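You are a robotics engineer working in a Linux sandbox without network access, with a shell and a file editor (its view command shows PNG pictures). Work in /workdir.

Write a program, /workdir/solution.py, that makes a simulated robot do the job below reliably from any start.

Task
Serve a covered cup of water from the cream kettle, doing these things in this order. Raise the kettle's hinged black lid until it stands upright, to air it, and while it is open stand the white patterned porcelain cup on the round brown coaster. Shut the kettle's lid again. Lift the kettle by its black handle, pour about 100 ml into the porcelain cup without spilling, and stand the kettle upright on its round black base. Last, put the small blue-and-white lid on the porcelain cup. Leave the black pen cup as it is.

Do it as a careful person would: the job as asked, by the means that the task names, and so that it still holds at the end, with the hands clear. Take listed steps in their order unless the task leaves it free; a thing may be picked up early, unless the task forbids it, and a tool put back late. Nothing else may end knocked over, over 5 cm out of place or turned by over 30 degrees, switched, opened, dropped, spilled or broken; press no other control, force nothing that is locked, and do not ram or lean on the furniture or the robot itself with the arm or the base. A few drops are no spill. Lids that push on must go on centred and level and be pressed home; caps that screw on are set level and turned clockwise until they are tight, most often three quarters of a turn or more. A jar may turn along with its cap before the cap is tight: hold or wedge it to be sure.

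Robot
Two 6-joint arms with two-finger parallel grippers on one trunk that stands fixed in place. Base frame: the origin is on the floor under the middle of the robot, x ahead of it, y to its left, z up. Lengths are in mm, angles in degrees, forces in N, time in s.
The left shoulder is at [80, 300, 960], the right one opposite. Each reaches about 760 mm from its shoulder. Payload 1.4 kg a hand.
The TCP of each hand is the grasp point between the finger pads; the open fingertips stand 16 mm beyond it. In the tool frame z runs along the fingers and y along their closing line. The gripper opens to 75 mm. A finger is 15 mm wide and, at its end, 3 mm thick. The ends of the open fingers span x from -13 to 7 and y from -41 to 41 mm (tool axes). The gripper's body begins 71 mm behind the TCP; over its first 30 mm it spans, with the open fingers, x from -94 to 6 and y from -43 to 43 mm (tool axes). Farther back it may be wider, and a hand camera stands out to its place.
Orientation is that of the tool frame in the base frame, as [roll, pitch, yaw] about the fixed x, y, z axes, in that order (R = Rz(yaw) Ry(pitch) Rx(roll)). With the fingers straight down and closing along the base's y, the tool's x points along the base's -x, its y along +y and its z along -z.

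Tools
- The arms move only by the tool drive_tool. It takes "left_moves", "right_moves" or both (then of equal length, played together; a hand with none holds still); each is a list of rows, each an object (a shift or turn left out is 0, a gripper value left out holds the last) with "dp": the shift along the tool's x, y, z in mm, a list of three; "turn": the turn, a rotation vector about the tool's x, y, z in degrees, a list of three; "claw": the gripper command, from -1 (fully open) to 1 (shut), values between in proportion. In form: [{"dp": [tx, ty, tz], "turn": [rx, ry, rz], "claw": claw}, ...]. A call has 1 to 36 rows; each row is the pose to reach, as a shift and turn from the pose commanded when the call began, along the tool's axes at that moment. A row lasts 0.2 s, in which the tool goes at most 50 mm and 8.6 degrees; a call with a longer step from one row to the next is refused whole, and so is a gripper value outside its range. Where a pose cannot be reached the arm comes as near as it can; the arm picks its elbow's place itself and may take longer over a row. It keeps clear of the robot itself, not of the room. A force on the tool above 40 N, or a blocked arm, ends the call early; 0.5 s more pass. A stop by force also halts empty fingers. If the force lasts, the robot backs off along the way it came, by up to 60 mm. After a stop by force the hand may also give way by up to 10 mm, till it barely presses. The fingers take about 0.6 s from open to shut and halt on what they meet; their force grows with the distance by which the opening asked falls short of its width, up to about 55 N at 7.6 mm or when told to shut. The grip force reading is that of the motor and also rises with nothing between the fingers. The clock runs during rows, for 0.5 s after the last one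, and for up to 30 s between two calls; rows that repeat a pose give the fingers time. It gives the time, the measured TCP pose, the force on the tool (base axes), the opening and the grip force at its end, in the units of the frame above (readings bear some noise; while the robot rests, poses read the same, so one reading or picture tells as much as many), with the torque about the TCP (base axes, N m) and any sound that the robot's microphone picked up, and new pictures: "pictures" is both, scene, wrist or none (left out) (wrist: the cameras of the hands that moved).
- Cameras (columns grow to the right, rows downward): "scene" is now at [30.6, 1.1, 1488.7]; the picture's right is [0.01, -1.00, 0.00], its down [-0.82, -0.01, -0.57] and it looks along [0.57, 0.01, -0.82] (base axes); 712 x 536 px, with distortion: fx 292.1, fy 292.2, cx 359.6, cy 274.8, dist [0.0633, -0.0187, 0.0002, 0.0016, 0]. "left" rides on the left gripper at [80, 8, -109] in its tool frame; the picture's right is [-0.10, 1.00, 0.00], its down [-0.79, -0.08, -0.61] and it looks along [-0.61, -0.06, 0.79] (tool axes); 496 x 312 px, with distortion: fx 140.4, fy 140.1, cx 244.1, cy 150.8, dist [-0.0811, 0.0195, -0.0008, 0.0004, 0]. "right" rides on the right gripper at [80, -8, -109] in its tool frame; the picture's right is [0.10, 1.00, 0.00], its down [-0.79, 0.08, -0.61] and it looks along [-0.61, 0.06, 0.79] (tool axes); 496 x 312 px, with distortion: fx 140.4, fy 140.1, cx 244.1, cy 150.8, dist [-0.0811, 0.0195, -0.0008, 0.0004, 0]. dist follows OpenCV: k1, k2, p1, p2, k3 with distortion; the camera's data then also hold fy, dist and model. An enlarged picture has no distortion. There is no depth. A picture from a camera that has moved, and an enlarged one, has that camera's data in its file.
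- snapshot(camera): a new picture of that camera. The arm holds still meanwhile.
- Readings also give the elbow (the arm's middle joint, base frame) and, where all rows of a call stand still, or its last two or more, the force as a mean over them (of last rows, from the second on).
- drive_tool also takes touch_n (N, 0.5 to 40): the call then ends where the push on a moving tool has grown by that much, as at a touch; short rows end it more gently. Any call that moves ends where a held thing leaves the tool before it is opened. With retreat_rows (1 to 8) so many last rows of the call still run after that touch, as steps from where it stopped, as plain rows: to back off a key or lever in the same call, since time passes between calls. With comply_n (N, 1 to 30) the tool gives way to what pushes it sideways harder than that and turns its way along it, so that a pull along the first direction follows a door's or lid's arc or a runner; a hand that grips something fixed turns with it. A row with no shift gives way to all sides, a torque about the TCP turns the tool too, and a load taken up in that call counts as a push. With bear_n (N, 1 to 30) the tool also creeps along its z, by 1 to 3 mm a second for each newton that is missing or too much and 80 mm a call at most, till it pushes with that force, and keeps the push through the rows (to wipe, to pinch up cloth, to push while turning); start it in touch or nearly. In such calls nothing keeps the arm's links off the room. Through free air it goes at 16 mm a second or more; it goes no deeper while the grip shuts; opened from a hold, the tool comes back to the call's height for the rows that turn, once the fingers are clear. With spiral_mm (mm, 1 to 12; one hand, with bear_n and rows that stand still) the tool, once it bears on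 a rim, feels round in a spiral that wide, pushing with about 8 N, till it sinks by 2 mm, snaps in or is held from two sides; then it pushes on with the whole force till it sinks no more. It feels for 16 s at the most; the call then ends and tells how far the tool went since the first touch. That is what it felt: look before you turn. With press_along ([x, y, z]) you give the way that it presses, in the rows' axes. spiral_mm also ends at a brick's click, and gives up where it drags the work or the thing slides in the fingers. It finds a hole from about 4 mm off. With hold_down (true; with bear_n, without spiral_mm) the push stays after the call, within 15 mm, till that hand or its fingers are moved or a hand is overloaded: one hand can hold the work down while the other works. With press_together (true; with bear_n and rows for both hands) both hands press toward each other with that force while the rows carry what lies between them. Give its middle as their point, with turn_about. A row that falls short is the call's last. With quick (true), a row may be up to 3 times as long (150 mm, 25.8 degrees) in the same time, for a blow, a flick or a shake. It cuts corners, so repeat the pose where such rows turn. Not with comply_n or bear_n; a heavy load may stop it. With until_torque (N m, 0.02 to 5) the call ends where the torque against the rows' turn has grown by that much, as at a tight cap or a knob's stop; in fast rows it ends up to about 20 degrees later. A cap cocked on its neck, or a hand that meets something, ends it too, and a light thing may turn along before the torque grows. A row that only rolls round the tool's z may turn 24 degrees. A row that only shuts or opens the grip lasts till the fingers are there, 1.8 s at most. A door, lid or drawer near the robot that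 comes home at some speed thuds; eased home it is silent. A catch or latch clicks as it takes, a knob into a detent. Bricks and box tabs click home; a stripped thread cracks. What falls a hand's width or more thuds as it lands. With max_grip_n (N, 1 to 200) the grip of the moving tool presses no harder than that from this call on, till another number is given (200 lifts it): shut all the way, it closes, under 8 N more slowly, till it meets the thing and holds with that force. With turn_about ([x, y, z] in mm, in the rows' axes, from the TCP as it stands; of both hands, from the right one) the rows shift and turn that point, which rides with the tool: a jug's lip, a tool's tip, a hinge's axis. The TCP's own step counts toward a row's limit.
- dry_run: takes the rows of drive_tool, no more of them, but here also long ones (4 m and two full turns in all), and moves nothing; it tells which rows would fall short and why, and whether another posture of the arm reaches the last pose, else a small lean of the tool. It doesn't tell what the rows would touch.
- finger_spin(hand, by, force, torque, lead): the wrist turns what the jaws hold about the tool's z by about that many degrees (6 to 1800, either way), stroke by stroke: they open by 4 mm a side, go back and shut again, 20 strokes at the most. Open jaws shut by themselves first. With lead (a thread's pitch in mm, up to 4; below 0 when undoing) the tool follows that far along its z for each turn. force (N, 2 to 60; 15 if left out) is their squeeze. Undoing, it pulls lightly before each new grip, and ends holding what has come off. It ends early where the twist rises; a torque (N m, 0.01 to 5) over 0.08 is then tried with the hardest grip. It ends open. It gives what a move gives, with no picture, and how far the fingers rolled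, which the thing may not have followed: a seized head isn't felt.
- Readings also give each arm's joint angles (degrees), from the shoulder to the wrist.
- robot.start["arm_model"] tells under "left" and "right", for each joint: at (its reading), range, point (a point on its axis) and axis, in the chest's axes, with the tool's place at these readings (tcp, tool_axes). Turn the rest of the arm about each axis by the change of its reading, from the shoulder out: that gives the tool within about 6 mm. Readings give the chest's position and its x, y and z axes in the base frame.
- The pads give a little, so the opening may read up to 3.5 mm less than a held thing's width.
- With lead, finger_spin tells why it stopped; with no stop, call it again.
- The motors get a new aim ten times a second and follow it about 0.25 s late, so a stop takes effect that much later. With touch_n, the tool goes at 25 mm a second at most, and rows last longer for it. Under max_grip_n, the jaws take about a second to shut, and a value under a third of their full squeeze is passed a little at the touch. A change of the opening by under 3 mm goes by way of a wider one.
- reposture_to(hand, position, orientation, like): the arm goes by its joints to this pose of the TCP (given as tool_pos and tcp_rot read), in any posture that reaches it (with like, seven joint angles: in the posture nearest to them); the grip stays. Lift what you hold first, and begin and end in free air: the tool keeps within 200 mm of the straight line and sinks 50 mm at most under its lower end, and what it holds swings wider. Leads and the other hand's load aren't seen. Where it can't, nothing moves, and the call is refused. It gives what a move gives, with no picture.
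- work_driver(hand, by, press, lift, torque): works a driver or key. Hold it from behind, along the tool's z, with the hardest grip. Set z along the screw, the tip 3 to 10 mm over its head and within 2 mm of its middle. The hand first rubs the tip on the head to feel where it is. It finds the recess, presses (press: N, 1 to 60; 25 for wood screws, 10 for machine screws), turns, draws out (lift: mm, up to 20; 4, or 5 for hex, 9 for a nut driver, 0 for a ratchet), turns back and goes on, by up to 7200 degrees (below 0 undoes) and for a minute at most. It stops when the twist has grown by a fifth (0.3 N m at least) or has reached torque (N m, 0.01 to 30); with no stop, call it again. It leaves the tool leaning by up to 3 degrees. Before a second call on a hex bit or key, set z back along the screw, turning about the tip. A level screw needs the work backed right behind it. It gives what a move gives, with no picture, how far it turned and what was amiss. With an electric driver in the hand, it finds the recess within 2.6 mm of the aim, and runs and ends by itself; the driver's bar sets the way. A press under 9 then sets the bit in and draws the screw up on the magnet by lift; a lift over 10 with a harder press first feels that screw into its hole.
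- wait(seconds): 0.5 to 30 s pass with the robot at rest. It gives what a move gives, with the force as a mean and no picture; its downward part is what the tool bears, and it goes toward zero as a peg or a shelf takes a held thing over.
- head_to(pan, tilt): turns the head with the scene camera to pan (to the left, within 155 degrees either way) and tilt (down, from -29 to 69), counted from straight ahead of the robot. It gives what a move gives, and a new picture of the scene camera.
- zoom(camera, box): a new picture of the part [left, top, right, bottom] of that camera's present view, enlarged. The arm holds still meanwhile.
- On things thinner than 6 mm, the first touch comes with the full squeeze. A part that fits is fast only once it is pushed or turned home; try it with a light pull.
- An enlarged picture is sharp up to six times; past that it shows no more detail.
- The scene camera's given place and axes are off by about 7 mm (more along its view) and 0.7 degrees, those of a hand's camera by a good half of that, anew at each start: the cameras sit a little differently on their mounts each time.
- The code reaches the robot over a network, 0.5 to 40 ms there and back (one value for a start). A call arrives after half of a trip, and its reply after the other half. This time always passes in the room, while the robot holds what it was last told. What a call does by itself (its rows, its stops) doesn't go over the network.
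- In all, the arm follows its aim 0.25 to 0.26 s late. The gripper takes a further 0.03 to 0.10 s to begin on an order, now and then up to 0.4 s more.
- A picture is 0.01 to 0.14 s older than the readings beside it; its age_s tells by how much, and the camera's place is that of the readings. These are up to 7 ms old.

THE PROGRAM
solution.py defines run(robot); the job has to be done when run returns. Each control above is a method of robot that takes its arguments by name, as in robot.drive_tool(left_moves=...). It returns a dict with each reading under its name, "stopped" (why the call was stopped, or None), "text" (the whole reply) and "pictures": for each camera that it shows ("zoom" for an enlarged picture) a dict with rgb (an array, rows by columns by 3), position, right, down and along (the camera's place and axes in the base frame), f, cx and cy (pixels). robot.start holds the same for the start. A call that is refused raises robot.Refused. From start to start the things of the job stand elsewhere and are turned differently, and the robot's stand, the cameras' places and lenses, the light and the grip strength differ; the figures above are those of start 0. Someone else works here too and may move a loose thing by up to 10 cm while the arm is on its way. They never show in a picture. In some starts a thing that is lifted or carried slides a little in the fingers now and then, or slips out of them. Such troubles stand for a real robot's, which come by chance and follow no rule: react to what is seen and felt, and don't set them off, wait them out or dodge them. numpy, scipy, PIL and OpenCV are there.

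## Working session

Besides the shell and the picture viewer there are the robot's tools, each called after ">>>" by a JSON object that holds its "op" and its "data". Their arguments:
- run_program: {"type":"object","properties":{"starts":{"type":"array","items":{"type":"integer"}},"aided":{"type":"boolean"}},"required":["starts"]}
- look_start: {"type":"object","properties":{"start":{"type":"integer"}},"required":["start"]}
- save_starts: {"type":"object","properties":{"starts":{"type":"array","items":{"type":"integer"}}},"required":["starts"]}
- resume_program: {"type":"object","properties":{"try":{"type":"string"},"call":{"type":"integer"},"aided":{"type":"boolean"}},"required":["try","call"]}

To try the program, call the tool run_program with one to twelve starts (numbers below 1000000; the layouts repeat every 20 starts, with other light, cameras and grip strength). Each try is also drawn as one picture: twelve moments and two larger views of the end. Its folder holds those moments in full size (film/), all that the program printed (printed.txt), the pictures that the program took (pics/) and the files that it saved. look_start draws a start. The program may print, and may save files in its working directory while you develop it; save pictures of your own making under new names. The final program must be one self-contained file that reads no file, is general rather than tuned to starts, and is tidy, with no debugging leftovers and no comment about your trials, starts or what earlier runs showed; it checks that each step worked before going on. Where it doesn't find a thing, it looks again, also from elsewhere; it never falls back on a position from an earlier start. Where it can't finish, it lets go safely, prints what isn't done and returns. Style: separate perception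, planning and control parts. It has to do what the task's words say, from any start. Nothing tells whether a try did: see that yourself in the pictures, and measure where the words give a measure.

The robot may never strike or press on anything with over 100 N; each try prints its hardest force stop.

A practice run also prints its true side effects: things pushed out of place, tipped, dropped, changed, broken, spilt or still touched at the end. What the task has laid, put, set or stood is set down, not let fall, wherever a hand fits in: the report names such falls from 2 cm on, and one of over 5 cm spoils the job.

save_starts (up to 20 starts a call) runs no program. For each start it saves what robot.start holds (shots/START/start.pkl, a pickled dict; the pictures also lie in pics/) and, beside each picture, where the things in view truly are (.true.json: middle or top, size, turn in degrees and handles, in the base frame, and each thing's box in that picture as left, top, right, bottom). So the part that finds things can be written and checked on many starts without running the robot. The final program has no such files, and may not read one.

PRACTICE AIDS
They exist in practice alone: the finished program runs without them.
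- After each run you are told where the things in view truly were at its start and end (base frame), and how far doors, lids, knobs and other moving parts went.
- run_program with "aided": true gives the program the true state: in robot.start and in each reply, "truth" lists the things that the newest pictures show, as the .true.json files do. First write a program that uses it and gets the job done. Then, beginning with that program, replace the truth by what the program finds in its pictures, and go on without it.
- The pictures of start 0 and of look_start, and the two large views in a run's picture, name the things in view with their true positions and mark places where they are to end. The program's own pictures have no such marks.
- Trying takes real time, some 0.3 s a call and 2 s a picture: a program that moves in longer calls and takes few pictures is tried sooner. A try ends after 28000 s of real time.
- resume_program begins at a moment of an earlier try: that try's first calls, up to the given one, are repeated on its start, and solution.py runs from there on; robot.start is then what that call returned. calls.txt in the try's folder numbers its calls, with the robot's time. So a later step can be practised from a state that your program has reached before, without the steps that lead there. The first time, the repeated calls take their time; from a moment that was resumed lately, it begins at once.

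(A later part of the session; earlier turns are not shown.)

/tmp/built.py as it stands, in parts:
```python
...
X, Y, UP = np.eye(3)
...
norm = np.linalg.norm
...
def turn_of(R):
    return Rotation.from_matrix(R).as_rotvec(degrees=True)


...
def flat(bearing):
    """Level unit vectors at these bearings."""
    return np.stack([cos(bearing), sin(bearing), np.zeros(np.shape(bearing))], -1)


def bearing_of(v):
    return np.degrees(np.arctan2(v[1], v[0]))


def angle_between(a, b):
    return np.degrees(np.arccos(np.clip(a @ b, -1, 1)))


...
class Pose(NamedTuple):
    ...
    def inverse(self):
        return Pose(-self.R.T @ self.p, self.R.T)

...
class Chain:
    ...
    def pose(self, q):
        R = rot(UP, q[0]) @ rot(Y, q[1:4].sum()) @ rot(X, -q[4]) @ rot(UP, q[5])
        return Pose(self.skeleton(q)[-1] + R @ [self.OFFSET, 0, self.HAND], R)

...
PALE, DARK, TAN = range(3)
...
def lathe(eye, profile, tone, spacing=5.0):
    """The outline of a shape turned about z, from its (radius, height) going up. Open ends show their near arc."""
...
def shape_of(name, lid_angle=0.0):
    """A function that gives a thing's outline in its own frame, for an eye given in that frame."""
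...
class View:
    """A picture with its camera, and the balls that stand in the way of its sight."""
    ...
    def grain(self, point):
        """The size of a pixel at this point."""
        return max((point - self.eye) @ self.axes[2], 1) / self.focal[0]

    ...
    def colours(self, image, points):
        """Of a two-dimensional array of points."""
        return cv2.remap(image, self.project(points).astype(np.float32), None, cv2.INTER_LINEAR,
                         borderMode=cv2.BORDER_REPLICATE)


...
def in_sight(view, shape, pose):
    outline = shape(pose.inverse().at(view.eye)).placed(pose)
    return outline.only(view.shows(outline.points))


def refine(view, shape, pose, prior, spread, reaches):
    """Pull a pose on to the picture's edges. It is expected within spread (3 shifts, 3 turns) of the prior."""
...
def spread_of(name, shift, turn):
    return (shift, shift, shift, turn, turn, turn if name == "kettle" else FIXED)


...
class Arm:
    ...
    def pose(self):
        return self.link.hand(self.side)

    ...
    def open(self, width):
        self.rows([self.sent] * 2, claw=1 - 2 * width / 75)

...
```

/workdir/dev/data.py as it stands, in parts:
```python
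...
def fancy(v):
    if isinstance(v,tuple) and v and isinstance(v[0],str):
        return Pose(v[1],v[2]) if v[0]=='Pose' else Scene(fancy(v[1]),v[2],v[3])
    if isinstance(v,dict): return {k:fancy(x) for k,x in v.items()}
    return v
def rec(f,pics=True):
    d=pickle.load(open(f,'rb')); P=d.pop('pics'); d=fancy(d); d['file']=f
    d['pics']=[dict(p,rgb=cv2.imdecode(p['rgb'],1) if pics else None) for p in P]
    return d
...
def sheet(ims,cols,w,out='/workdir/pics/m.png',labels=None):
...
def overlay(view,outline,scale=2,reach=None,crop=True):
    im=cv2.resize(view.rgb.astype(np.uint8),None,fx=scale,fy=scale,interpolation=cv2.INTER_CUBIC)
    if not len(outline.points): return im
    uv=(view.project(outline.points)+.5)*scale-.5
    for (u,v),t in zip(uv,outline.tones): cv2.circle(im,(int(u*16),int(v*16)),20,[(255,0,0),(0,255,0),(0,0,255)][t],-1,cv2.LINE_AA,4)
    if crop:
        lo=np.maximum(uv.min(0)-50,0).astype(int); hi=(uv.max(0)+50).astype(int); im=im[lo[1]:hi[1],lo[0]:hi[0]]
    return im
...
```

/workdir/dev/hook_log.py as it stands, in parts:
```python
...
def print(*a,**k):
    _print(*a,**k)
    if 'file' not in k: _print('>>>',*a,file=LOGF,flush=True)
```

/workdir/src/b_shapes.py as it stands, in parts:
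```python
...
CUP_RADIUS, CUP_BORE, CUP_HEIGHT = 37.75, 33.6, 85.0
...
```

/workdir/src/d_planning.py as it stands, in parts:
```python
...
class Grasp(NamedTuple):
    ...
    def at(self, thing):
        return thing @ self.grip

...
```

View /workdir/runs/028_start1/film.png

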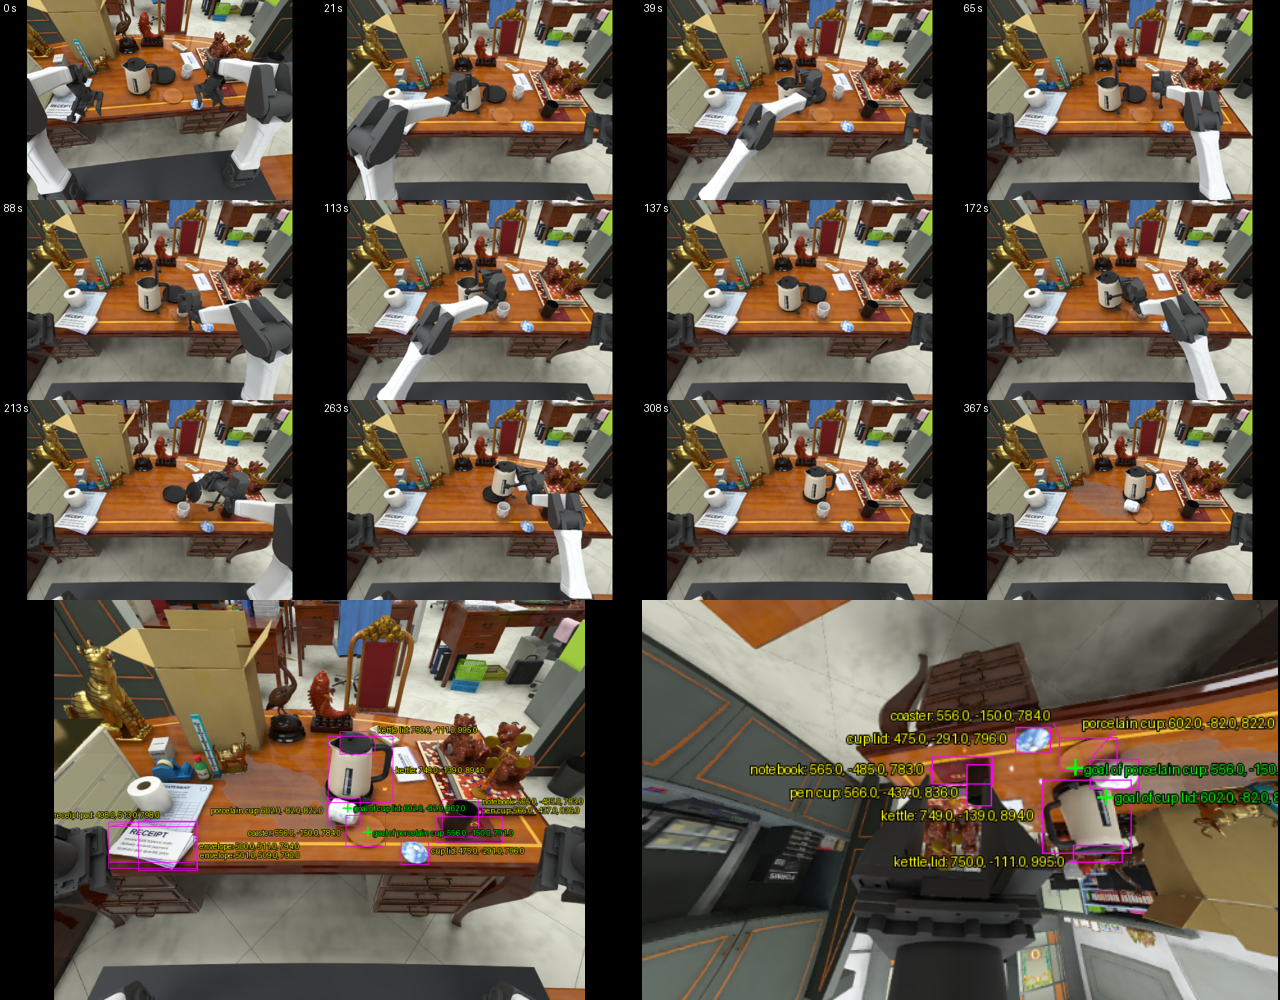

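```bash
cd /workdir/runs/028_start1 && grep -v '^    #' log.txt | cut -c1-170 | head -190
```

```text
d001 3.1 calibrate left 0.96/92 [-1.8  2.1 -1.9] 0.0s 
d002 6.3 calibrate right 0.84/92 [ 1.8 -1.8  2.4] 0.0s 
d003 7.4 confirm kettle 0.78/423 at [662.3  77.5 793.3] lid 0 err [ 2.3  7.5 13.3] [0.3 0.1 0. ] 0.3s 
d004 7.4 confirm cup 0.83/169 at [ 730.8 -269.2  793.4] err [-0.2  7.8 12.9] 0.1s 
d005 7.4 confirm cup lid 0.97/86 at [ 474.3 -283.4  791.8] err [ 1.3  7.6 11.8] 0.1s 
d006 7.4 confirm coaster 0.98/80 at [ 557.2 -142.7  793.9] err [ 1.2  7.3 13.9] 0.1s 
d007 7.4 confirm base 0.79/89 at [ 752.3 -103.1  791.3] err [ 2.3  6.9 11.3] 0.1s 
d008 7.4 confirm pen cup 0.65/72 at [ 581.2 -439.6  773.6] err [16.2 -4.6 -6.4] 0.1s 
d009 21.3 close_up left kettle 0.79/176 moved [-3.7 -9.4  2.9] [-1.7  0.1 -0. ] 0.1s 
d010 22.8 close_up left kettle 0.76/173 moved [ 2.   3.4 -0.8] [-0.5 -0.3  0. ] 0.1s 
d011 24.2 close_up left kettle 0.70/162 moved [-1.3  0.7 -0.1] [-0.  -0.4  0. ] 0.1s 
d012 53.1 confirm kettle 0.72/419 at [661.9  77.4 781.1] lid 81 err [1.9 7.3 1.1] [0.2 0.1 0. ] 0.3s 
d013 53.1 confirm cup 0.82/169 at [ 728.9 -268.6  782.4] err [-2.1  8.4  1.9] 0.1s 
d014 53.1 confirm cup lid 0.99/86 at [ 472.7 -282.3  781.7] err [-0.3  8.7  1.7] 0.1s 
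d015 53.1 confirm coaster 0.98/80 at [ 556.1 -142.4  782.6] err [0.1 7.6 2.6] 0.1s 
d016 53.1 confirm base 0.78/89 at [ 751.9 -102.8  779.1] err [ 1.9  7.2 -0.9] 0.1s 
d017 53.1 confirm pen cup 0.67/72 at [ 583.  -441.2  758.8] err [ 18.   -6.2 -21.2] 0.1s 
d018 59.5 close_up right cup 0.77/149 moved [  7.5  -9.  -15.2] [-1.3  2.8 -0. ] 0.1s 
d019 61.1 close_up right cup 0.78/96 moved [ 0.5 -2.1  1.6] [-0.2  0.   0. ] 0.0s 
d020 66.1 close_up right cup 0.74/86 moved [2.4 1.1 1.7] [ 0.4  1.1 -0. ] 0.0s 
d021 72.9 grip right cup 0.74/82 tcp [-1.7 34.2 82.3] turn [-0.   0.5  0. ] w 6.7 0.0s 
d022 72.9 follow cup 0.80/46 err [-2.1  8.2  1.9] moved [-2.  -2.3 -1.7] tilt 0.2  0.1s 
d023 77.7 grip right cup 0.80/81 tcp [-2.6 33.5 82.6] turn [ 0.6 -0.9  0. ] w 6.7 0.0s 
d024 77.7 follow cup 0.94/33 err [-0.1  7.2  1. ] moved [2.1 3.7 1.3] tilt 1.1 IGNORED 0.1s 
d025 77.7 confirm coaster 0.93/43 at [ 555.5 -142.4  783.4] err [-0.5  7.6  3.4] 0.1s 
d026 84.7 grip right cup 0.78/82 tcp [-2.8 33.2 83.1] turn [ 0.1 -0.3  0. ] w 6.7 0.0s 
d027 84.7 follow cup 0.95/32 err [1.3 8.  0.4] moved [2.8 3.8 1.7] tilt 0.6 IGNORED 0.1s 
d028 98.8 confirm kettle 0.72/419 at [662.   77.4 781.1] lid 81 err [2.  7.3 1.1] [0.2 0.1 0. ] 0.3s 
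d029 98.8 confirm cup 0.96/171 at [ 557.5 -138.6  791.3] err [-0.5  7.4  3.8] 0.1s 
d030 98.8 confirm cup lid 0.99/86 at [ 472.4 -282.1  782.3] err [-0.6  8.9  2.3] 0.1s 
d031 98.8 confirm coaster 0.95/63 at [ 556.  -142.4  782.9] err [-0.   7.6  2.9] 0.1s 
d032 98.8 confirm base 0.73/88 at [ 752.  -102.8  779. ] err [ 2.   7.2 -1. ] 0.1s 
d033 98.8 confirm pen cup 0.67/72 at [ 583.6 -441.6  758. ] err [ 18.6  -6.6 -22. ] 0.1s 
d034 107.4 close_up left kettle 0.65/250 moved [-1.3 -6.7  1. ] [-2.2 -0.1 -0.1] 0.1s 
d035 114.3 close_up left kettle 0.66/231 moved [ 0.3 -0.8  0.4] [ 0.1 -0.1 -0.1] 0.1s 
d036 116.7 close_up left kettle 0.63/229 moved [0.1 2.7 1.1] [-0.2 -0.   0.7] 0.1s 
d037 137.2 confirm kettle 0.78/423 at [662.   77.4 780.9] lid 0 err [2. 8. 1.] [0.5 0.1 0. ] 0.3s 
d038 137.2 confirm cup 0.96/171 at [ 557.4 -138.6  791.3] err [-0.6  7.4  3.8] 0.1s 
d039 137.2 confirm cup lid 0.99/86 at [ 472.3 -282.   782.5] err [-0.7  9.   2.5] 0.1s 
d040 137.2 confirm coaster 0.96/63 at [ 556.  -142.4  782.8] err [0.  7.6 2.8] 0.1s 
d041 137.2 confirm base 0.72/88 at [ 752.1 -102.8  779. ] err [ 2.1  7.2 -1. ] 0.1s 
d042 137.2 confirm pen cup 0.68/72 at [ 583.8 -441.7  757.7] err [ 18.8  -6.7 -22.3] 0.1s 
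d043 145.8 close_up right kettle 0.85/310 moved [ 14.3  -4.3 -21.7] [-3.4  2.9  0.6] 0.1s 
d044 153.3 close_up right kettle 0.80/246 moved [ 2.1 -3.4  4.1] [ 0.2  0.2 -0.2] 0.1s 
d045 154.7 close_up right kettle 0.77/199 moved [-0.5 -0.3  1.7] [ 0.1 -0.   0.1] 0.1s 
d046 172.5 grip right kettle 0.71/160 tcp [-72.   -2.9 177.5] turn [ 0.3  1.8 -2.3] w 24.4 0.0s 
d047 172.5 follow kettle 0.72/343 err [1.6 7.7 2.2] [ 0.5 -0.1  0. ] moved [-1.3 -8.7 -8.1] tilt 0.5  0.1s 
d048 177.4 grip right kettle 0.75/160 tcp [-71.5  -2.4 177.6] turn [-0.4  0.3 -0. ] w 24.4 0.0s 
d049 177.4 follow kettle 0.72/355 err [2.1 7.9 0.3] [0.4 0.2 0.2] moved [ 1.5  1.1 -3. ] tilt 0.8  0.1s 
d050 182.1 grip right kettle 0.73/160 tcp [-71.4  -2.2 177.5] turn [-0.3  0.1  0. ] w 24.4 0.0s 
d051 182.1 follow kettle 0.77/346 err [ 1.4  7.7 -0.7] [0.4 0.4 0.5] moved [ 2.4 -1.8 -3.1] tilt 0.6  0.1s 
d052 186.8 grip right kettle 0.74/160 tcp [-71.4  -2.1 177.9] turn [0. 0. 0.] w 24.4 0.0s 
d053 186.8 follow kettle 0.82/352 err [ 2.6  7.1 -1.6] [0.3 0.3 0.2] moved [ 1.5 -0.1 -1.6] tilt 0.6  0.1s 
d054 191.4 grip right kettle 0.70/160 tcp [-71.5  -2.3 177.9] turn [ 0.  -0.  -0.2] w 24.4 0.0s 
d055 191.4 follow kettle 0.83/364 err [ 2.6  6.8 -1.4] [0.4 0.4 0.1] moved [ 1.7 -2.8 -0.3] tilt 0.7  0.1s 
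d056 196.7 grip right kettle 0.71/159 tcp [-71.8  -2.3 177.9] turn [0.1 0.  0. ] w 24.2 0.0s 
d057 196.7 follow kettle 0.82/362 err [ 2.7  7.1 -1.5] [0.5 0.2 0.5] moved [-0.8  0.1  0.3] tilt 0.5  0.1s 
d058 201.3 grip right kettle 0.70/159 tcp [-70.7  -2.  177.6] turn [0.1 0.1 0.3] w 24.2 0.0s 
d059 201.3 follow kettle 0.81/338 err [ 2.2  6.7 -1.6] [0.3 0.3 0. ] moved [ 0.7 -2.  -0.4] tilt 22.1  0.1s 
d060 206.0 grip right kettle 0.70/158 tcp [-70.5  -2.  177.8] turn [-0.2  0.3 -0.1] w 24.2 0.0s 
d061 206.0 follow kettle 0.68/304 err [ 1.   7.1 -1. ] [0.3 0.7 0.3] moved [0.9 2.8 1.2] tilt 44.2  0.1s 
d062 210.6 grip right kettle 0.75/151 tcp [-70.1  -2.8 177.5] turn [-1.1  0.6 -1.6] w 23.9 0.0s 
d063 210.6 follow kettle 0.74/265 err [ 1.1  6.6 -0.9] [ 0.3  0.5 -0.1] moved [-0.4  2.4 -0. ] tilt 59.1  0.1s 
d064 211.6 grip right kettle 0.73/150 tcp [-70.1  -2.4 177.6] turn [-0.9  0.2 -0.9] w 23.9 0.0s 
d065 211.6 follow kettle 0.73/238 err [ 3.6  6.9 -0.4] [ 0.5 -0.7 -0.2] moved [-0.3 -0.1  0.6] tilt 63.5  0.1s 
d066 211.6 water scene tilt 63.5 0 0.0s 
d067 212.5 grip right kettle 0.68/141 tcp [-69.5  -3.1 177.8] turn [-1.5  0.5 -2.6] w 23.7 0.0s 
d068 212.5 follow kettle 0.73/234 err [ 1.2  7.3 -0.3] [ 0.6 -0.1 -0.1] moved [-1.3  0.1  0.4] tilt 65.8  0.1s 
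d069 212.5 water scene tilt 66.4 0 0.0s 
d070 213.5 grip right kettle 0.70/139 tcp [-69.7  -2.8 177.8] turn [-0.2  0.  -0.4] w 23.7 0.0s 
d071 213.5 follow kettle 0.73/239 err [0.5 6.5 0.5] [ 0.3 -0.1 -0.4] moved [0.  1.6 1.6] tilt 69.2  0.1s 
d072 213.5 water scene tilt 69.5 0 0.0s 
d073 214.4 grip right kettle 0.70/139 tcp [-70.   -3.1 178. ] turn [-0.2 -0.1 -0. ] w 23.7 0.0s 
d074 214.4 follow kettle 0.73/235 err [-0.1  7.3  2. ] [ 0.2  0.1 -0.1] moved [-0.1  0.4  0.7] tilt 71.5  0.1s 
d075 214.4 water scene tilt 71.7 0 0.0s 
d076 215.4 grip right kettle 0.71/138 tcp [-70.   -3.1 178.3] turn [ 0.1  0.  -0.1] w 23.7 0.0s 
d077 215.4 follow kettle 0.73/240 err [0.1 6.7 1.2] [ 0.2  0.  -0.3] moved [ 0.5 -0.1 -0.9] tilt 72.6  0.1s 
d078 215.4 water scene tilt 72.9 0 0.0s 
d079 216.3 grip right kettle 0.72/137 tcp [-70.   -2.9 178. ] turn [-0.1  0.  -0. ] w 23.7 0.0s 
d080 216.3 follow kettle 0.71/239 err [0.  6.9 1.6] [ 0.2 -0.3 -0.3] moved [-0.4 -0.1  0.5] tilt 73.6  0.1s 
d081 216.3 water scene tilt 73.7 0 0.0s 
d082 217.3 grip right kettle 0.70/140 tcp [-69.7  -2.8 178.3] turn [ 0.1 -0.   0. ] w 23.7 0.0s 
d083 217.3 follow kettle 0.69/237 err [0.8 6.8 0.4] [ 0.5 -0.2 -0.2] moved [ 0.7  0.2 -1.1] tilt 75.0  0.1s 
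d084 217.3 water scene tilt 75.4 0 0.0s 
d085 218.2 grip right kettle 0.69/139 tcp [-69.7  -2.8 178. ] turn [-0.1 -0.   0. ] w 23.7 0.0s 
d086 218.2 follow kettle 0.70/236 err [1.1 6.3 0.4] [ 0.4 -0.4 -0.3] moved [ 0.2 -0.  -0.2] tilt 76.0  0.1s 
d087 218.2 water scene tilt 76.2 0 0.0s 
d088 219.1 grip right kettle 0.71/139 tcp [-69.9  -3.1 178. ] turn [-0. -0.  0.] w 23.7 0.0s 
d089 219.1 follow kettle 0.69/232 err [0.4 6.2 0.5] [ 0.3 -0.  -0.3] moved [ 0.   0.2 -0. ] tilt 77.1  0.1s 
d090 219.1 water scene tilt 77.4 0 0.0s 
d091 220.1 grip right kettle 0.72/139 tcp [-69.8  -3.1 177.9] turn [ 0.1 -0.1  0. ] w 23.7 0.0s 
d092 220.1 follow kettle 0.69/229 err [ 1.2  6.3 -0.1] [ 0.4  0.  -0.1] moved [ 0.  -0.2 -0.9] tilt 77.8  0.1s 
d093 220.1 water scene tilt 78.2 0 0.0s 
d094 221.0 grip right kettle 0.71/139 tcp [-69.9  -3.1 177.9] turn [-0.  0. -0.] w 23.7 0.0s 
d095 221.0 follow kettle 0.71/224 err [1.2 6.8 0.1] [ 0.4  0.  -0.1] moved [0.  0.3 0.8] tilt 78.6  0.1s 
d096 221.0 water scene tilt 79.0 0 0.0s 
d097 221.9 grip right kettle 0.72/138 tcp [-69.6  -2.9 178.2] turn [-0.1 -0.  -0. ] w 23.7 0.0s 
d098 221.9 follow kettle 0.71/221 err [0.4 6.4 0.1] [ 0.2  0.4 -0.2] moved [-0.4  0.3 -0.6] tilt 80.3  0.1s 
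d099 221.9 water scene tilt 80.6 21.233981564421782 0.0s 
d100 222.9 grip right kettle 0.71/138 tcp [-69.8  -2.9 178.3] turn [-0.   0.  -0.1] w 23.7 0.0s 
d101 222.9 follow kettle 0.75/219 err [1.2 6.4 0. ] [ 0.2  0.2 -0.1] moved [0.9 0.2 0. ] tilt 81.1  0.1s 
d102 222.9 water scene tilt 81.4 35.80066693768124 0.0s 
d103 223.8 grip right kettle 0.70/137 tcp [-69.6  -2.8 178.2] turn [-0.1  0.  -0. ] w 23.5 0.0s 
d104 223.8 follow kettle 0.73/216 err [ 1.3  6.1 -0.2] [ 0.3  0.1 -0.2] moved [-0.1 -0.1 -0.3] tilt 81.9  0.1s 
d105 223.8 water scene tilt 82.2 52.11357620282952 0.0s 
d106 224.8 grip right kettle 0.70/137 tcp [-69.8  -3.  178. ] turn [0.1 0.  0. ] w 23.5 0.0s 
d107 224.8 follow kettle 0.74/217 err [ 2.   6.5 -1.1] [ 0.4  0.2 -0.1] moved [ 1.   0.  -0.7] tilt 83.3  0.1s 
d108 224.8 water scene tilt 83.7 79.41463833827598 0.0s 
d109 225.7 grip right kettle 0.70/137 tcp [-69.8  -3.  177.9] turn [ 0. -0. -0.] w 23.5 0.0s 
d110 225.7 follow kettle 0.75/216 err [ 2.7  6.2 -1.4] [0.4 0.1 0.1] moved [ 0.4  0.4 -0.4] tilt 84.7  0.1s 
d111 225.7 water scene tilt 85.2 108.28582883209025 0.0s 
d112 230.3 grip right kettle 0.73/127 tcp [-70.   -3.4 177.8] turn [-0.9  0.1 -0.8] w 23.5 0.0s 
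d113 230.3 follow kettle 0.76/236 err [ 1.6  7.  -0.9] [ 0.4  0.3 -0. ] moved [-1.3 -0.9  2. ] tilt 63.7  0.1s 
d114 235.0 grip right kettle 0.76/127 tcp [-70.2  -3.1 178.1] turn [-0.2  0.  -0.2] w 23.5 0.0s 
d115 235.0 follow kettle 0.69/311 err [ 1.1  7.3 -1.4] [0.4 0.7 0. ] moved [-0.3 -1.2 -0.5] tilt 42.2  0.1s 
d116 239.6 grip right kettle 0.76/126 tcp [-70.6  -3.5 177.3] turn [ 0.4 -0.4  0.3] w 23.5 0.0s 
d117 239.6 follow kettle 0.79/336 err [ 1.9  6.4 -1.7] [0.1 0.4 0.1] moved [-1.3 -1.4 -1.3] tilt 19.6  0.1s 
d118 252.2 grip right kettle 0.79/112 tcp [-71.9  -4.7 178.8] turn [-5.9 -0.6  0.1] w 23.5 0.3s 
d119 252.2 follow kettle 0.82/340 err [ 3.1  6.8 -1.7] [0.4 0.3 0.1] moved [-0.2 -2.5  2.4] tilt 6.7  0.1s 
d120 252.2 water scene tilt 6.7 108.28582883209025 0.0s 
d121 252.2 confirm base 0.79/101 at [ 751.4 -102.6  779.5] err [ 1.4  7.4 -0.5] 0.1s 
d122 257.3 grip right kettle 0.79/113 tcp [-72.   -4.1 178.6] turn [-0.4  0.2 -0. ] w 23.5 0.0s 
d123 257.3 follow kettle 0.84/341 err [ 3.4  6.3 -2.7] [0.2 0.4 0.2] moved [-1.7  3.  -0.7] tilt 3.5  0.1s 
d124 261.9 grip right kettle 0.80/114 tcp [-71.6  -3.6 178.9] turn [-0.4  0.3 -0.2] w 23.5 0.0s 
d125 261.9 follow kettle 0.77/345 err [ 2.6  7.  -1.3] [0.4 0.3 0.3] moved [-0.8 -0.1  2.3] tilt 1.4  0.1s 
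d126 274.5 grip right kettle 0.82/115 tcp [-71.4  -3.2 178.9] turn [-0.2  0.1  0.1] w 23.5 0.0s 
d127 274.5 follow kettle 0.68/349 err [ 2.5  7.2 -1.6] [0.3 0.5 0.1] moved [-1.1  3.1 -1. ] tilt 0.4  0.1s 
d128 274.5 confirm base 0.71/61 at [ 751.6 -102.7  779.3] err [ 1.6  7.3 -0.7] 0.1s 
d129 284.9 grip right kettle 0.80/114 tcp [-71.2  -3.2 178.3] turn [ 0. -0.  0.] w 23.5 0.0s 
d130 284.9 follow kettle 0.67/345 err [ 2.4  7.4 -1.7] [0.5 0.4 0.2] moved [-0.5 -2.5 -0.3] tilt 0.6  0.1s 
d131 308.4 confirm kettle 0.77/425 at [ 752.  -100.6  794.8] lid 0 err [ 3.   7.5 -1.1] [0.4 0.2 0.1] 0.3s 
d132 308.4 confirm cup 0.96/171 at [ 557.5 -138.6  791.3] err [-0.5  7.4  3.8] 0.1s 
d133 308.4 confirm cup lid 0.99/86 at [ 472.3 -282.   782.5] err [-0.7  9.   2.5] 0.1s 
d134 308.4 confirm coaster 0.97/63 at [ 556.  -142.4  782.9] err [-0.   7.6  2.9] 0.1s 
d135 308.4 confirm base 0.69/63 at [ 751.7 -102.8  779.2] err [ 1.7  7.2 -0.8] 0.1s 
d136 308.4 confirm pen cup 0.68/72 at [ 585.  -443.8  757.4] err [ 19.   -6.8 -22.6] 0.1s 
d137 314.1 close_up right cup lid 0.79/90 moved [  0.5  -7.9 -14.1] [-0.5  2.2 -0. ] 0.0s 
d138 317.3 close_up right cup lid 0.77/88 moved [1.4 0.4 2.7] [-0.1  1.5  0. ] 0.0s 
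d139 318.5 close_up right cup lid 0.78/88 moved [ 0.6 -0.6  1.2] [0.1 0.5 0. ] 0.0s 
d140 325.5 grip right cup lid 0.84/78 tcp [-6.2 -0.5 36.1] turn [ 0.1 -0.1  0. ] w 16.8 0.0s 
d141 325.5 follow cup lid 0.99/63 err [-0.9  8.8  2.6] moved [-1.   1.6 -0.8] tilt 0.2  0.1s 
d142 329.1 grip right cup lid 0.71/79 tcp [-6.2 -0.5 36.3] turn [-0.1 -0.1 -0. ] w 16.8 0.0s 
d143 329.1 close_up right cup 0.24/89 moved [14.   1.6 15.7] [-0.5 -0.1 -0. ] 0.1s the right hand's camera does not find the cup
>>> While trying to put the lid on the cup: the right hand's camera does not find the cup.
d144 337.5 grip right cup lid 0.82/79 tcp [-6.2 -0.5 36.4] turn [0.1 0.  0. ] w 16.8 0.0s 
d145 337.5 follow cup lid 0.99/63 err [-0.9  9.3  2.9] moved [ 0.3 -0.4  0.2] tilt 0.3  0.1s 
d146 339.9 grip right cup lid 0.83/78 tcp [-6.2 -0.3 36. ] turn [-0. -0. -0.] w 16.8 0.0s 
d147 339.9 follow cup lid 0.99/62 err [-1.1  8.5  2.2] moved [ 0.   1.9 -0.4] tilt 0.5  0.1s 
d148 355.0 confirm kettle 0.77/425 at [ 752.1 -100.6  794.6] lid 0 err [ 3.1  7.4 -1.3] [0.4 0.2 0.1] 0.2s 
d149 355.0 confirm cup 0.06/171 at [ 553.4 -135.4  790.8] NO err [-48.6 -53.4  11.3] 0.1s 
d150 355.0 confirm cup 0.51/32 at [749.1 -61.7 779.5] err [147.1  20.3   0. ] 0.1s 
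d151 355.0 confirm cup lid 0.99/86 at [ 474.5 -282.4  782.6] err [-0.5  8.6  2.6] 0.1s 
d152 355.0 confirm coaster 0.81/80 at [ 556.2 -142.6  782.5] err [0.2 7.4 2.5] 0.1s 
d153 355.0 confirm base 0.52/63 at [ 750.9 -102.6  779.6] NO err [ 0.9  7.4 -0.4] 0.1s 
d154 355.0 confirm base 0.51/63 at [ 751.  -102.6  779.5] NO err [ 1.   7.4 -0.5] 0.1s 
d155 355.0 confirm base 0.37/63 at [ 772.4 -104.8  779.8] NO err [22.4  5.2 -0.2] 0.1s 
d156 355.0 confirm pen cup 0.69/72 at [ 585.2 -444.1  757.2] err [ 19.2  -7.1 -22.8] 0.1s 
>>> While trying to put the lid on the cup: there is no way to move the cup lid.
d157 355.0 confirm kettle 0.77/423 at [ 752.2 -100.6  794.5] lid 0 err [ 3.2  7.4 -1.4] [0.4 0.2 0.1] 0.3s 
d158 355.0 confirm cup 0.53/31 at [749.3 -61.8 779.4] err [147.3  20.2  -0.1] 0.1s 
d159 355.0 confirm cup lid 0.99/86 at [ 474.6 -282.5  782.4] err [-0.4  8.5  2.4] 0.1s 
d160 355.0 confirm coaster 0.81/80 at [ 556.2 -142.6  782.4] err [0.2 7.4 2.4] 0.1s 
d161 355.0 confirm base 0.51/63 at [ 750.9 -102.6  779.6] NO err [ 0.9  7.4 -0.4] 0.1s 
d162 355.0 confirm base 0.37/61 at [ 770.6 -105.4  781.4] NO err [20.6  4.6  1.4] 0.1s 
d163 355.0 confirm pen cup 0.69/72 at [ 585.3 -444.1  757. ] err [ 19.3  -7.1 -23. ] 0.1s 
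>>> While trying to put the lid on the cup: there is no way to move the cup lid.
d164 355.0 confirm kettle 0.77/423 at [ 752.2 -100.6  794.5] lid 0 err [ 3.2  7.4 -1.4] [0.4 0.2 0.1] 0.3s 
d165 355.0 confirm cup 0.50/32 at [749.4 -61.9 779.1] err [147.4  20.1  -0.4] 0.1s 
d166 355.0 confirm cup lid 0.99/86 at [ 474.6 -282.5  782.5] err [-0.4  8.5  2.5] 0.1s 
d167 355.0 confirm coaster 0.81/80 at [ 556.3 -142.6  782.3] err [0.3 7.4 2.3] 0.1s 
d168 355.0 confirm base 0.50/63 at [ 750.8 -102.6  779.6] NO err [ 0.8  7.4 -0.4] 0.1s 
d169 355.0 confirm base 0.38/61 at [ 770.3 -105.4  781.6] NO err [20.3  4.6  1.6] 0.1s 
d170 355.0 confirm pen cup 0.69/72 at [ 585.3 -444.2  757. ] err [ 19.3  -7.2 -23. ] 0.1s 
>>> While trying to put the lid on the cup: there is no way to move the cup lid.
d171 355.0 confirm kettle 0.77/423 at [ 752.2 -100.6  794.5] lid 0 err [ 3.2  7.4 -1.4] [0.4 0.2 0.1] 0.3s 
d172 355.0 confirm cup 0.49/33 at [749.6 -61.8 779. ] NO err [147.6  20.2  -0.5] 0.1s 
d173 355.0 confirm cup 0.53/31 at [749.5 -61.6 779.7] err [147.5  20.4   0.2] 0.1s 
d174 355.0 confirm cup lid 0.99/86 at [ 474.6 -282.5  782.4] err [-0.4  8.5  2.4] 0.1s 
d175 355.0 confirm coaster 0.81/80 at [ 556.3 -142.6  782.3] err [0.3 7.4 2.3] 0.1s 
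d176 355.0 confirm base 0.50/63 at [ 750.9 -102.6  779.6] NO err [ 0.9  7.4 -0.4] 0.1s 
d177 355.0 confirm base 0.38/61 at [ 769.9 -105.7  781.6] NO err [19.9  4.3  1.6] 0.1s 
d178 355.0 confirm pen cup 0.70/72 at [ 585.3 -444.2  757. ] err [ 19.3  -7.2 -23. ] 0.1s 
>>> While trying to put the lid on the cup: there is no way to move the cup lid.
d179 355.0 confirm kettle 0.77/423 at [ 752.2 -100.6  794.5] lid 0 err [ 3.2  7.4 -1.4] [0.4 0.2 0.1] 0.3s 
d180 355.0 confirm cup 0.50/32 at [749.2 -61.8 779.5] err [147.2  20.2  -0. ] 0.1s 
d181 355.0 confirm cup lid 0.99/86 at [ 474.6 -282.5  782.4] err [-0.4  8.5  2.4] 0.1s 
d182 355.0 confirm coaster 0.81/80 at [ 556.3 -142.6  782.3] err [0.3 7.4 2.3] 0.1s 
d183 355.0 confirm base 0.51/63 at [ 750.9 -102.6  779.6] NO err [ 0.9  7.4 -0.4] 0.1s 
d184 355.0 confirm base 0.37/63 at [ 771.8 -104.8  780.5] NO err [21.8  5.2  0.5] 0.1s 
d185 355.0 confirm pen cup 0.70/72 at [ 585.3 -444.2  757. ] err [ 19.3  -7.2 -23. ] 0.1s 
```

```bash
cd /workdir/runs/028_start1 && awk '/^d139/,/^d144/' log.txt | cut -c1-150; cat > /tmp/v.py <<'EOF'
exec(open('/workdir/dev/data.py').read())
ims=[];lab=[]
for a in sys.argv[4:]:
    for f in sorted(glob.glob('/workdir/runs/%s_*/d%03d_*.pkl'%(sys.argv[1],int(a)))):
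        d=rec(f)
        for p in d['pics']: ims.append(p['rgb']); lab.append(f.split('/')[-1][:-4])
sheet(ims,int(sys.argv[2]),int(sys.argv[3]),labels=lab)
EOF
cp /tmp/v.py /workdir/dev/v.py; python3 /tmp/v.py 028 4 360 139 142 143 17 111 120 133 132
```

```text
d139 318.5 close_up right cup lid 0.78/88 moved [ 0.6 -0.6  1.2] [0.1 0.5 0. ] 0.0s 
    #427 319.6 driv r [ 468.5 -291.6  808. ] F [-3.   2.1  0.7] w 43.9  
    #428 320.6 driv r [ 467.  -289.8  807.8] F [-0.1  0.  -1.7] w 43.9  
    #429 323.5 driv r [ 466.9 -289.2  807.8] F [ 1.1 -0.1  0.7] w 16.8  
    #430 324.2 repo r [ 467.4 -288.8  808.5] F [-0.3 -1.2 -0.1] w 16.8  
    #431 325.5 driv r [ 467.6 -288.3  828. ] F [-0.2 -0.1 -2.6] w 16.8  
d140 325.5 grip right cup lid 0.84/78 tcp [-6.2 -0.5 36.1] turn [ 0.1 -0.1  0. ] w 16.8 0.0s 
d141 325.5 follow cup lid 0.99/63 err [-0.9  8.8  2.6] moved [-1.   1.6 -0.8] tilt 0.2  0.1s 
    #434 329.1 driv r [ 553.1 -149.4  927.9] F [-5.7 -0.9 -2.4] w 16.8  
d142 329.1 grip right cup lid 0.71/79 tcp [-6.2 -0.5 36.3] turn [-0.1 -0.1 -0. ] w 16.8 0.0s 
d143 329.1 close_up right cup 0.24/89 moved [14.   1.6 15.7] [-0.5 -0.1 -0. ] 0.1s the right hand's camera does not find the cup
>>> While trying to put the lid on the cup: the right hand's camera does not find the cup.
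    #437 336.6 driv r [ 466.7 -293.6  832.7] F [-4.8  0.7  0.9] w 16.8  
    #438 337.5 driv r [ 467.4 -290.1  832.4] F [-3.2 -0.9  0.4] w 16.8  
d144 337.5 grip right cup lid 0.82/79 tcp [-6.2 -0.5 36.4] turn [0.1 0.  0. ] w 16.8 0.0s 
```

View /workdir/pics/m.png

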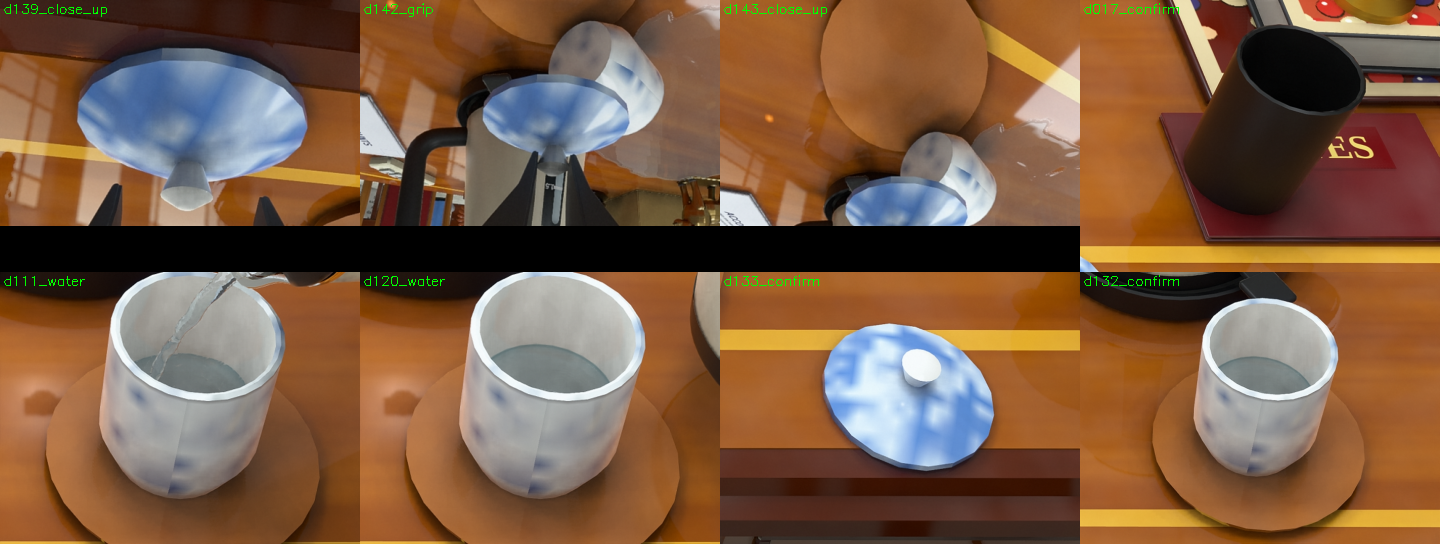

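```bash
cd /workdir
cat > /tmp/w.py <<'EOF'
exec(open('/workdir/dev/data.py').read())
ims=[];lab=[]
for k in (66,96,99,102,105,108,111,120,132):
    d=rec(glob.glob('/workdir/runs/028_*/d%03d_*.pkl'%k)[0])
    cup=fancy(d['args'][1]); v=View(d['pics'][0],d['shifts']['scene'])
    f=refine(v,shape_of('cup'),cup,cup,spread_of('cup',3,1),(3,2,1.5,1))
    c=f.pose
    e=c.inverse().at(v.eye)
    zs=np.arange(85,5,-.25); az=bearing_of(-e)+np.arange(-70,71,.5)
    P=c.at(CUP_BORE*flat(az)[None]+zs[:,None,None]*UP)
    im=v.colours(v.rgb,P); ims.append(im.astype(np.uint8)); lab.append('%d'%k)
    print(k,'%.2f'%f.score,c.p-cup.p,turn_of(c.R),'elev %.1f'%np.degrees(np.arctan2(e[2]-85,norm(e[:2]))),'grain %.2f'%v.grain(c.p))
    if k in(66,120): 
        pr=np.median(im[:,100:180],1)
        for z,p in list(zip(zs,pr))[::12]: print('  ',z,p,end='')
        print()
sheet(ims,5,281,labels=lab)
EOF
python3 /tmp/w.py
```

```text
66 0.93 [-0.1 -0.   0.1] [ 0.2  0.2 14.9] elev 48.4 grain 0.24
   85.0 [193.9 200.4 203. ]   82.0 [182.8 183.5 176.8]   79.0 [182.1 182.3 176. ]   76.0 [180.9 181.  174.5]   73.0 [179.2 179.1 172.9]   70.0 [176.3 176.1 169.5]   67.0 [175.3 174.6 168.7]   64.0 [173.  171.9 166. ]   61.0 [170.1 169.  163.4]   58.0 [169.  167.9 162. ]   55.0 [167.8 166.4 160.6]   52.0 [166.7 165.4 159.6]   49.0 [165.2 163.7 158.2]   46.0 [164.  162.  156.2]   43.0 [161.6 159.4 154.1]   40.0 [157.1 154.8 148.7]   37.0 [151.5 149.  143.3]   34.0 [147.1 143.9 137.9]   31.0 [142.  138.3 132.1]   28.0 [136.1 134.  128. ]   25.0 [134. 136. 132.]   22.0 [129.8 132.6 128.8]   19.0 [126.6 129.7 126.2]   16.0 [125.9 128.7 125. ]   13.0 [122.1 125.  121.1]   10.0 [120.  123.  119.1]   7.0 [122.  124.4 121.7]
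96 0.91 [-0.1  0.1 -0. ] [ 0.2  0.2 14.9] elev 48.3 grain 0.24
99 0.89 [-0.1  0.1  0. ] [ 0.2  0.2 14.9] elev 48.4 grain 0.24
102 0.89 [-0.1  0.1  0. ] [ 0.2  0.2 14.9] elev 48.4 grain 0.24
105 0.88 [-0.1  0.1 -0. ] [ 0.2  0.2 14.9] elev 48.4 grain 0.24
108 0.89 [-0.1  0.1 -0. ] [ 0.2  0.2 14.9] elev 48.3 grain 0.24
111 0.90 [-0.1  0.1 -0. ] [ 0.2  0.2 14.9] elev 48.3 grain 0.24
120 0.95 [-0.1  0.1  0. ] [ 0.2  0.2 14.9] elev 48.4 grain 0.24
   85.0 [199.6 205.  207.6]   82.0 [187.1 187.9 181.8]   79.0 [186.1 187.  180.4]   76.0 [185.  185.2 178.8]   73.0 [183.9 184.  177.5]   70.0 [180.9 180.6 174.1]   67.0 [179.1 178.9 172.9]   64.0 [177.5 176.4 171.2]   61.0 [174.6 173.8 167.8]   58.0 [173.3 172.6 166.5]   55.0 [172.4 171.7 165.6]   52.0 [171.  169.6 164. ]   49.0 [168.1 166.7 161.1]   46.0 [166.5 164.9 158.8]   43.0 [164.4 162.3 156.3]   40.0 [159.7 157.6 151.7]   37.0 [101.7 116.2 116.6]   34.0 [121.4 129.4 127.8]   31.0 [123.1 130.  128.4]   28.0 [123. 132. 131.]   25.0 [120.9 129.6 128.6]   22.0 [120.5 128.4 128. ]   19.0 [117.7 126.  125. ]   16.0 [116.8 125.  124.2]   13.0 [116.9 125.  124. ]   10.0 [116.9 124.9 124.2]   7.0 [118.7 127.1 127.1]
132 0.96 [-0.   0.1  0.1] [ 0.2  0.2 14.9] elev 48.3 grain 0.31
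```

View /workdir/pics/m.png

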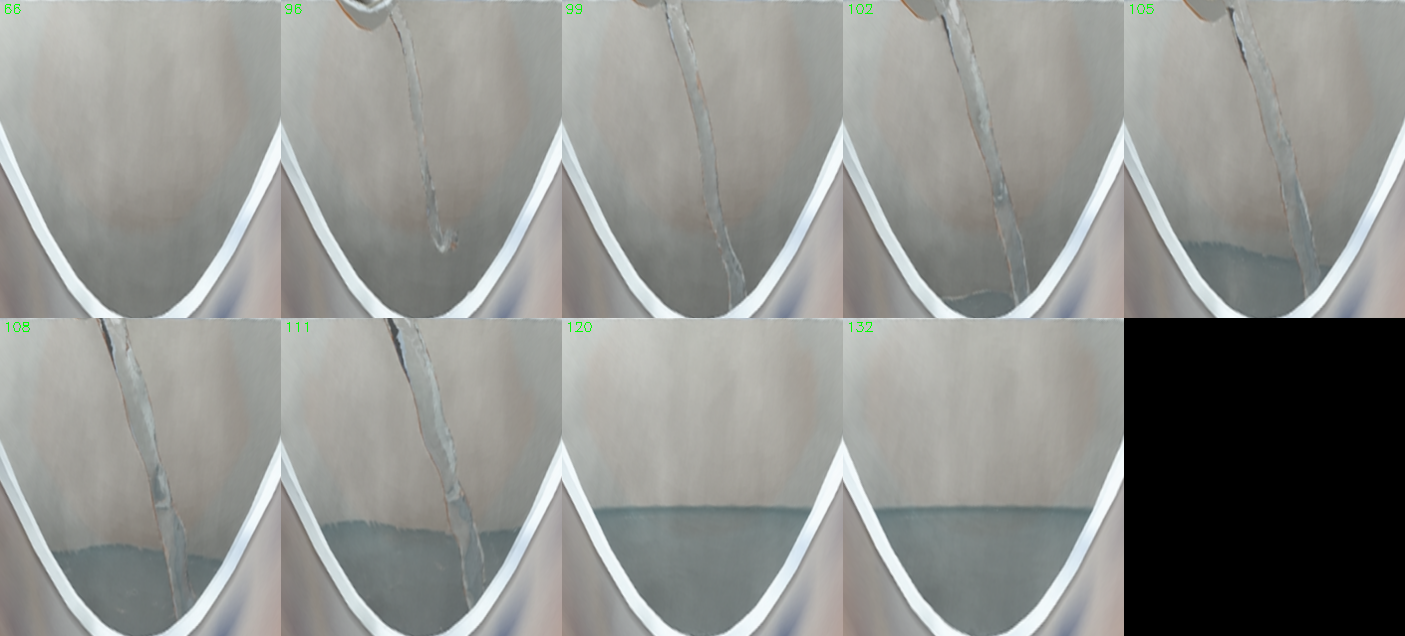

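```bash
cd /workdir && cat > /tmp/pc.py <<'EOF'
exec(open('/workdir/dev/data.py').read())
d=rec(glob.glob('/workdir/runs/028_*/d017_*.pkl')[0]); v=View(d['pics'][0],d['shifts']['scene'])
T=d['truth']['pen cup']; g=Pose(T.p+[0,7.8,2.2])
for r in (33,34,35,36):
  for h in (102,104,106,108):
    sh=lambda e: lathe(e,[(0,6),(r,6),(r,h),(0,h)],DARK,4)
    f=refine(v,sh,g,g,(20,20,20,.3,.3,.01),(6,4,3,2,1.5,1))
    print(r,h,'%.2f'%f.score,f.pose.p-g.p)
sh=lambda e: lathe(e,[(0,6),(36,6),(36,106),(0,106)],DARK,4)
sheet([overlay(v,in_sight(v,sh,g),1)],1,500)
EOF
python3 /tmp/pc.py; grep -h -A12 '"pen cup"' shots/1/pics/000_*.true.json | tr -d ' \n' | cut -c1-400
```

```text
33 102 0.70 [-11.4  10.   14.5]
33 104 0.69 [-6.6  6.1  7.7]
33 106 0.70 [-1.2  1.7 -0.1]
33 108 0.66 [-3.1  3.8  3. ]
34 102 0.68 [-5.4  5.   7.2]
34 104 0.69 [-0.1  1.  -0.2]
34 106 0.71 [ 5.1 -3.3 -7.7]
34 108 0.67 [ 2.4 -1.1 -3.8]
35 102 0.66 [ 0.7  0.2 -0.1]
35 104 0.67 [ 5.5 -3.9 -7.2]
35 106 0.66 [ 3.  -2.  -3.7]
35 108 0.67 [ 6.8 -5.2 -9.4]
36 102 0.54 [ 4.7 -4.  -5.5]
36 104 0.59 [ 4.2 -2.6 -3.8]
36 106 0.62 [  9.1  -6.6 -10.9]
36 108 0.46 [ 7.9 -5.3 -8.8]
{"time_s":0.0,"things":[{"name":"kettlelid","centre":[661.0,67.0,979.0],"handles":[[660.0,83.0,1002.0]],"moves":"turns","axis":[1.0,0.0,0.0],"pivot":[660.0,8.0,979.0],"now":-0.0,"shut_open":[0.0,82.0],"box":[95,296,170,328]},{"name":"porcelaincup","centre":[731.0,-277.0,823.0],"size":[76.0,74.0,85.0],"yaw":-78.0,"tilt":0,"foot_top_z":[780.0,865.0],"box":[54,214,106,252]},{"name":"coaster","centre"
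```

View /workdir/pics/m.png

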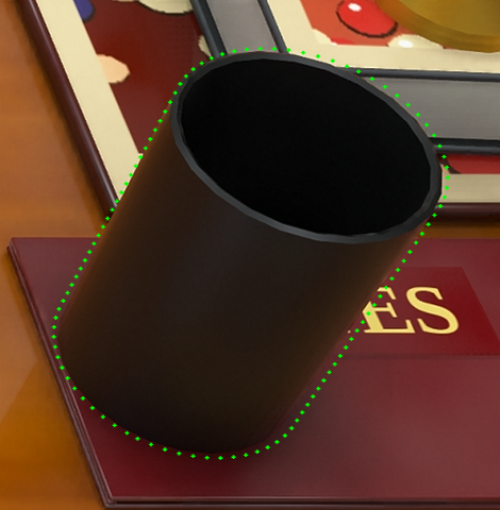

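```bash
cd /workdir && cat > /tmp/pc.py <<'EOF'
exec(open('/workdir/dev/data.py').read())
d=rec(glob.glob('/workdir/runs/028_*/d017_*.pkl')[0]); v=View(d['pics'][0],d['shifts']['scene'])
T=d['truth']['pen cup']; g=Pose(T.p+[0,7.8,2.2])
for r0 in (30,31,32,33):
  for r in (34,35,36):
    sh=lambda e: lathe(e,[(0,6),(r0,6),(r,106),(0,106)],DARK,4)
    f=refine(v,sh,g,g,(20,20,20,.3,.3,.01),(6,4,3,2,1.5,1))
    print(r0,r,'%.2f'%f.score,f.pose.p-g.p)
last=None
for f in sorted(glob.glob('/workdir/runs/028_*/d*.pkl')):
    d=rec(f,False); p=d['truth']['pen cup'].p
    if last is None or norm(p-last)>0.5: print(f,p,d['reading']['t'],d['reading']['right_tool_pos'],d['truth']['kettle'].p,angle_between(d['truth']['kettle'].R[:,2],UP))
    last=p
EOF
python3 /tmp/pc.py
```

```text
30 34 0.57 [-8.9  6.2  6.5]
30 35 0.57 [-6.3  4.7  3.1]
30 36 0.56 [-3.6  3.1 -0.5]
31 34 0.60 [-6.   4.3  3.7]
31 35 0.62 [-3.4  2.4 -0. ]
31 36 0.62 [-0.9  1.3 -3.1]
32 34 0.67 [-2.9  2.8  0.7]
32 35 0.70 [-0.5  0.7 -2.7]
32 36 0.71 [-3.9  3.9  2.6]
33 34 0.70 [ 1.1 -0.3 -3.5]
33 35 0.74 [-4.  4.  4.]
33 36 0.74 [-0.6  1.2 -0.9]
/workdir/runs/028_start1/d001_calibrate.pkl [ 565. -435.  780.] 3.1 [394.1, -300.0, 884.4] [660.  70. 780.] 0.03803139021474678
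/workdir/runs/028_start1/d058_grip.pkl [ 566. -437.  780.] 201.3 [640.0, -337.1, 1043.8] [ 628.4 -342.6  863.2] 22.44535858714916
```

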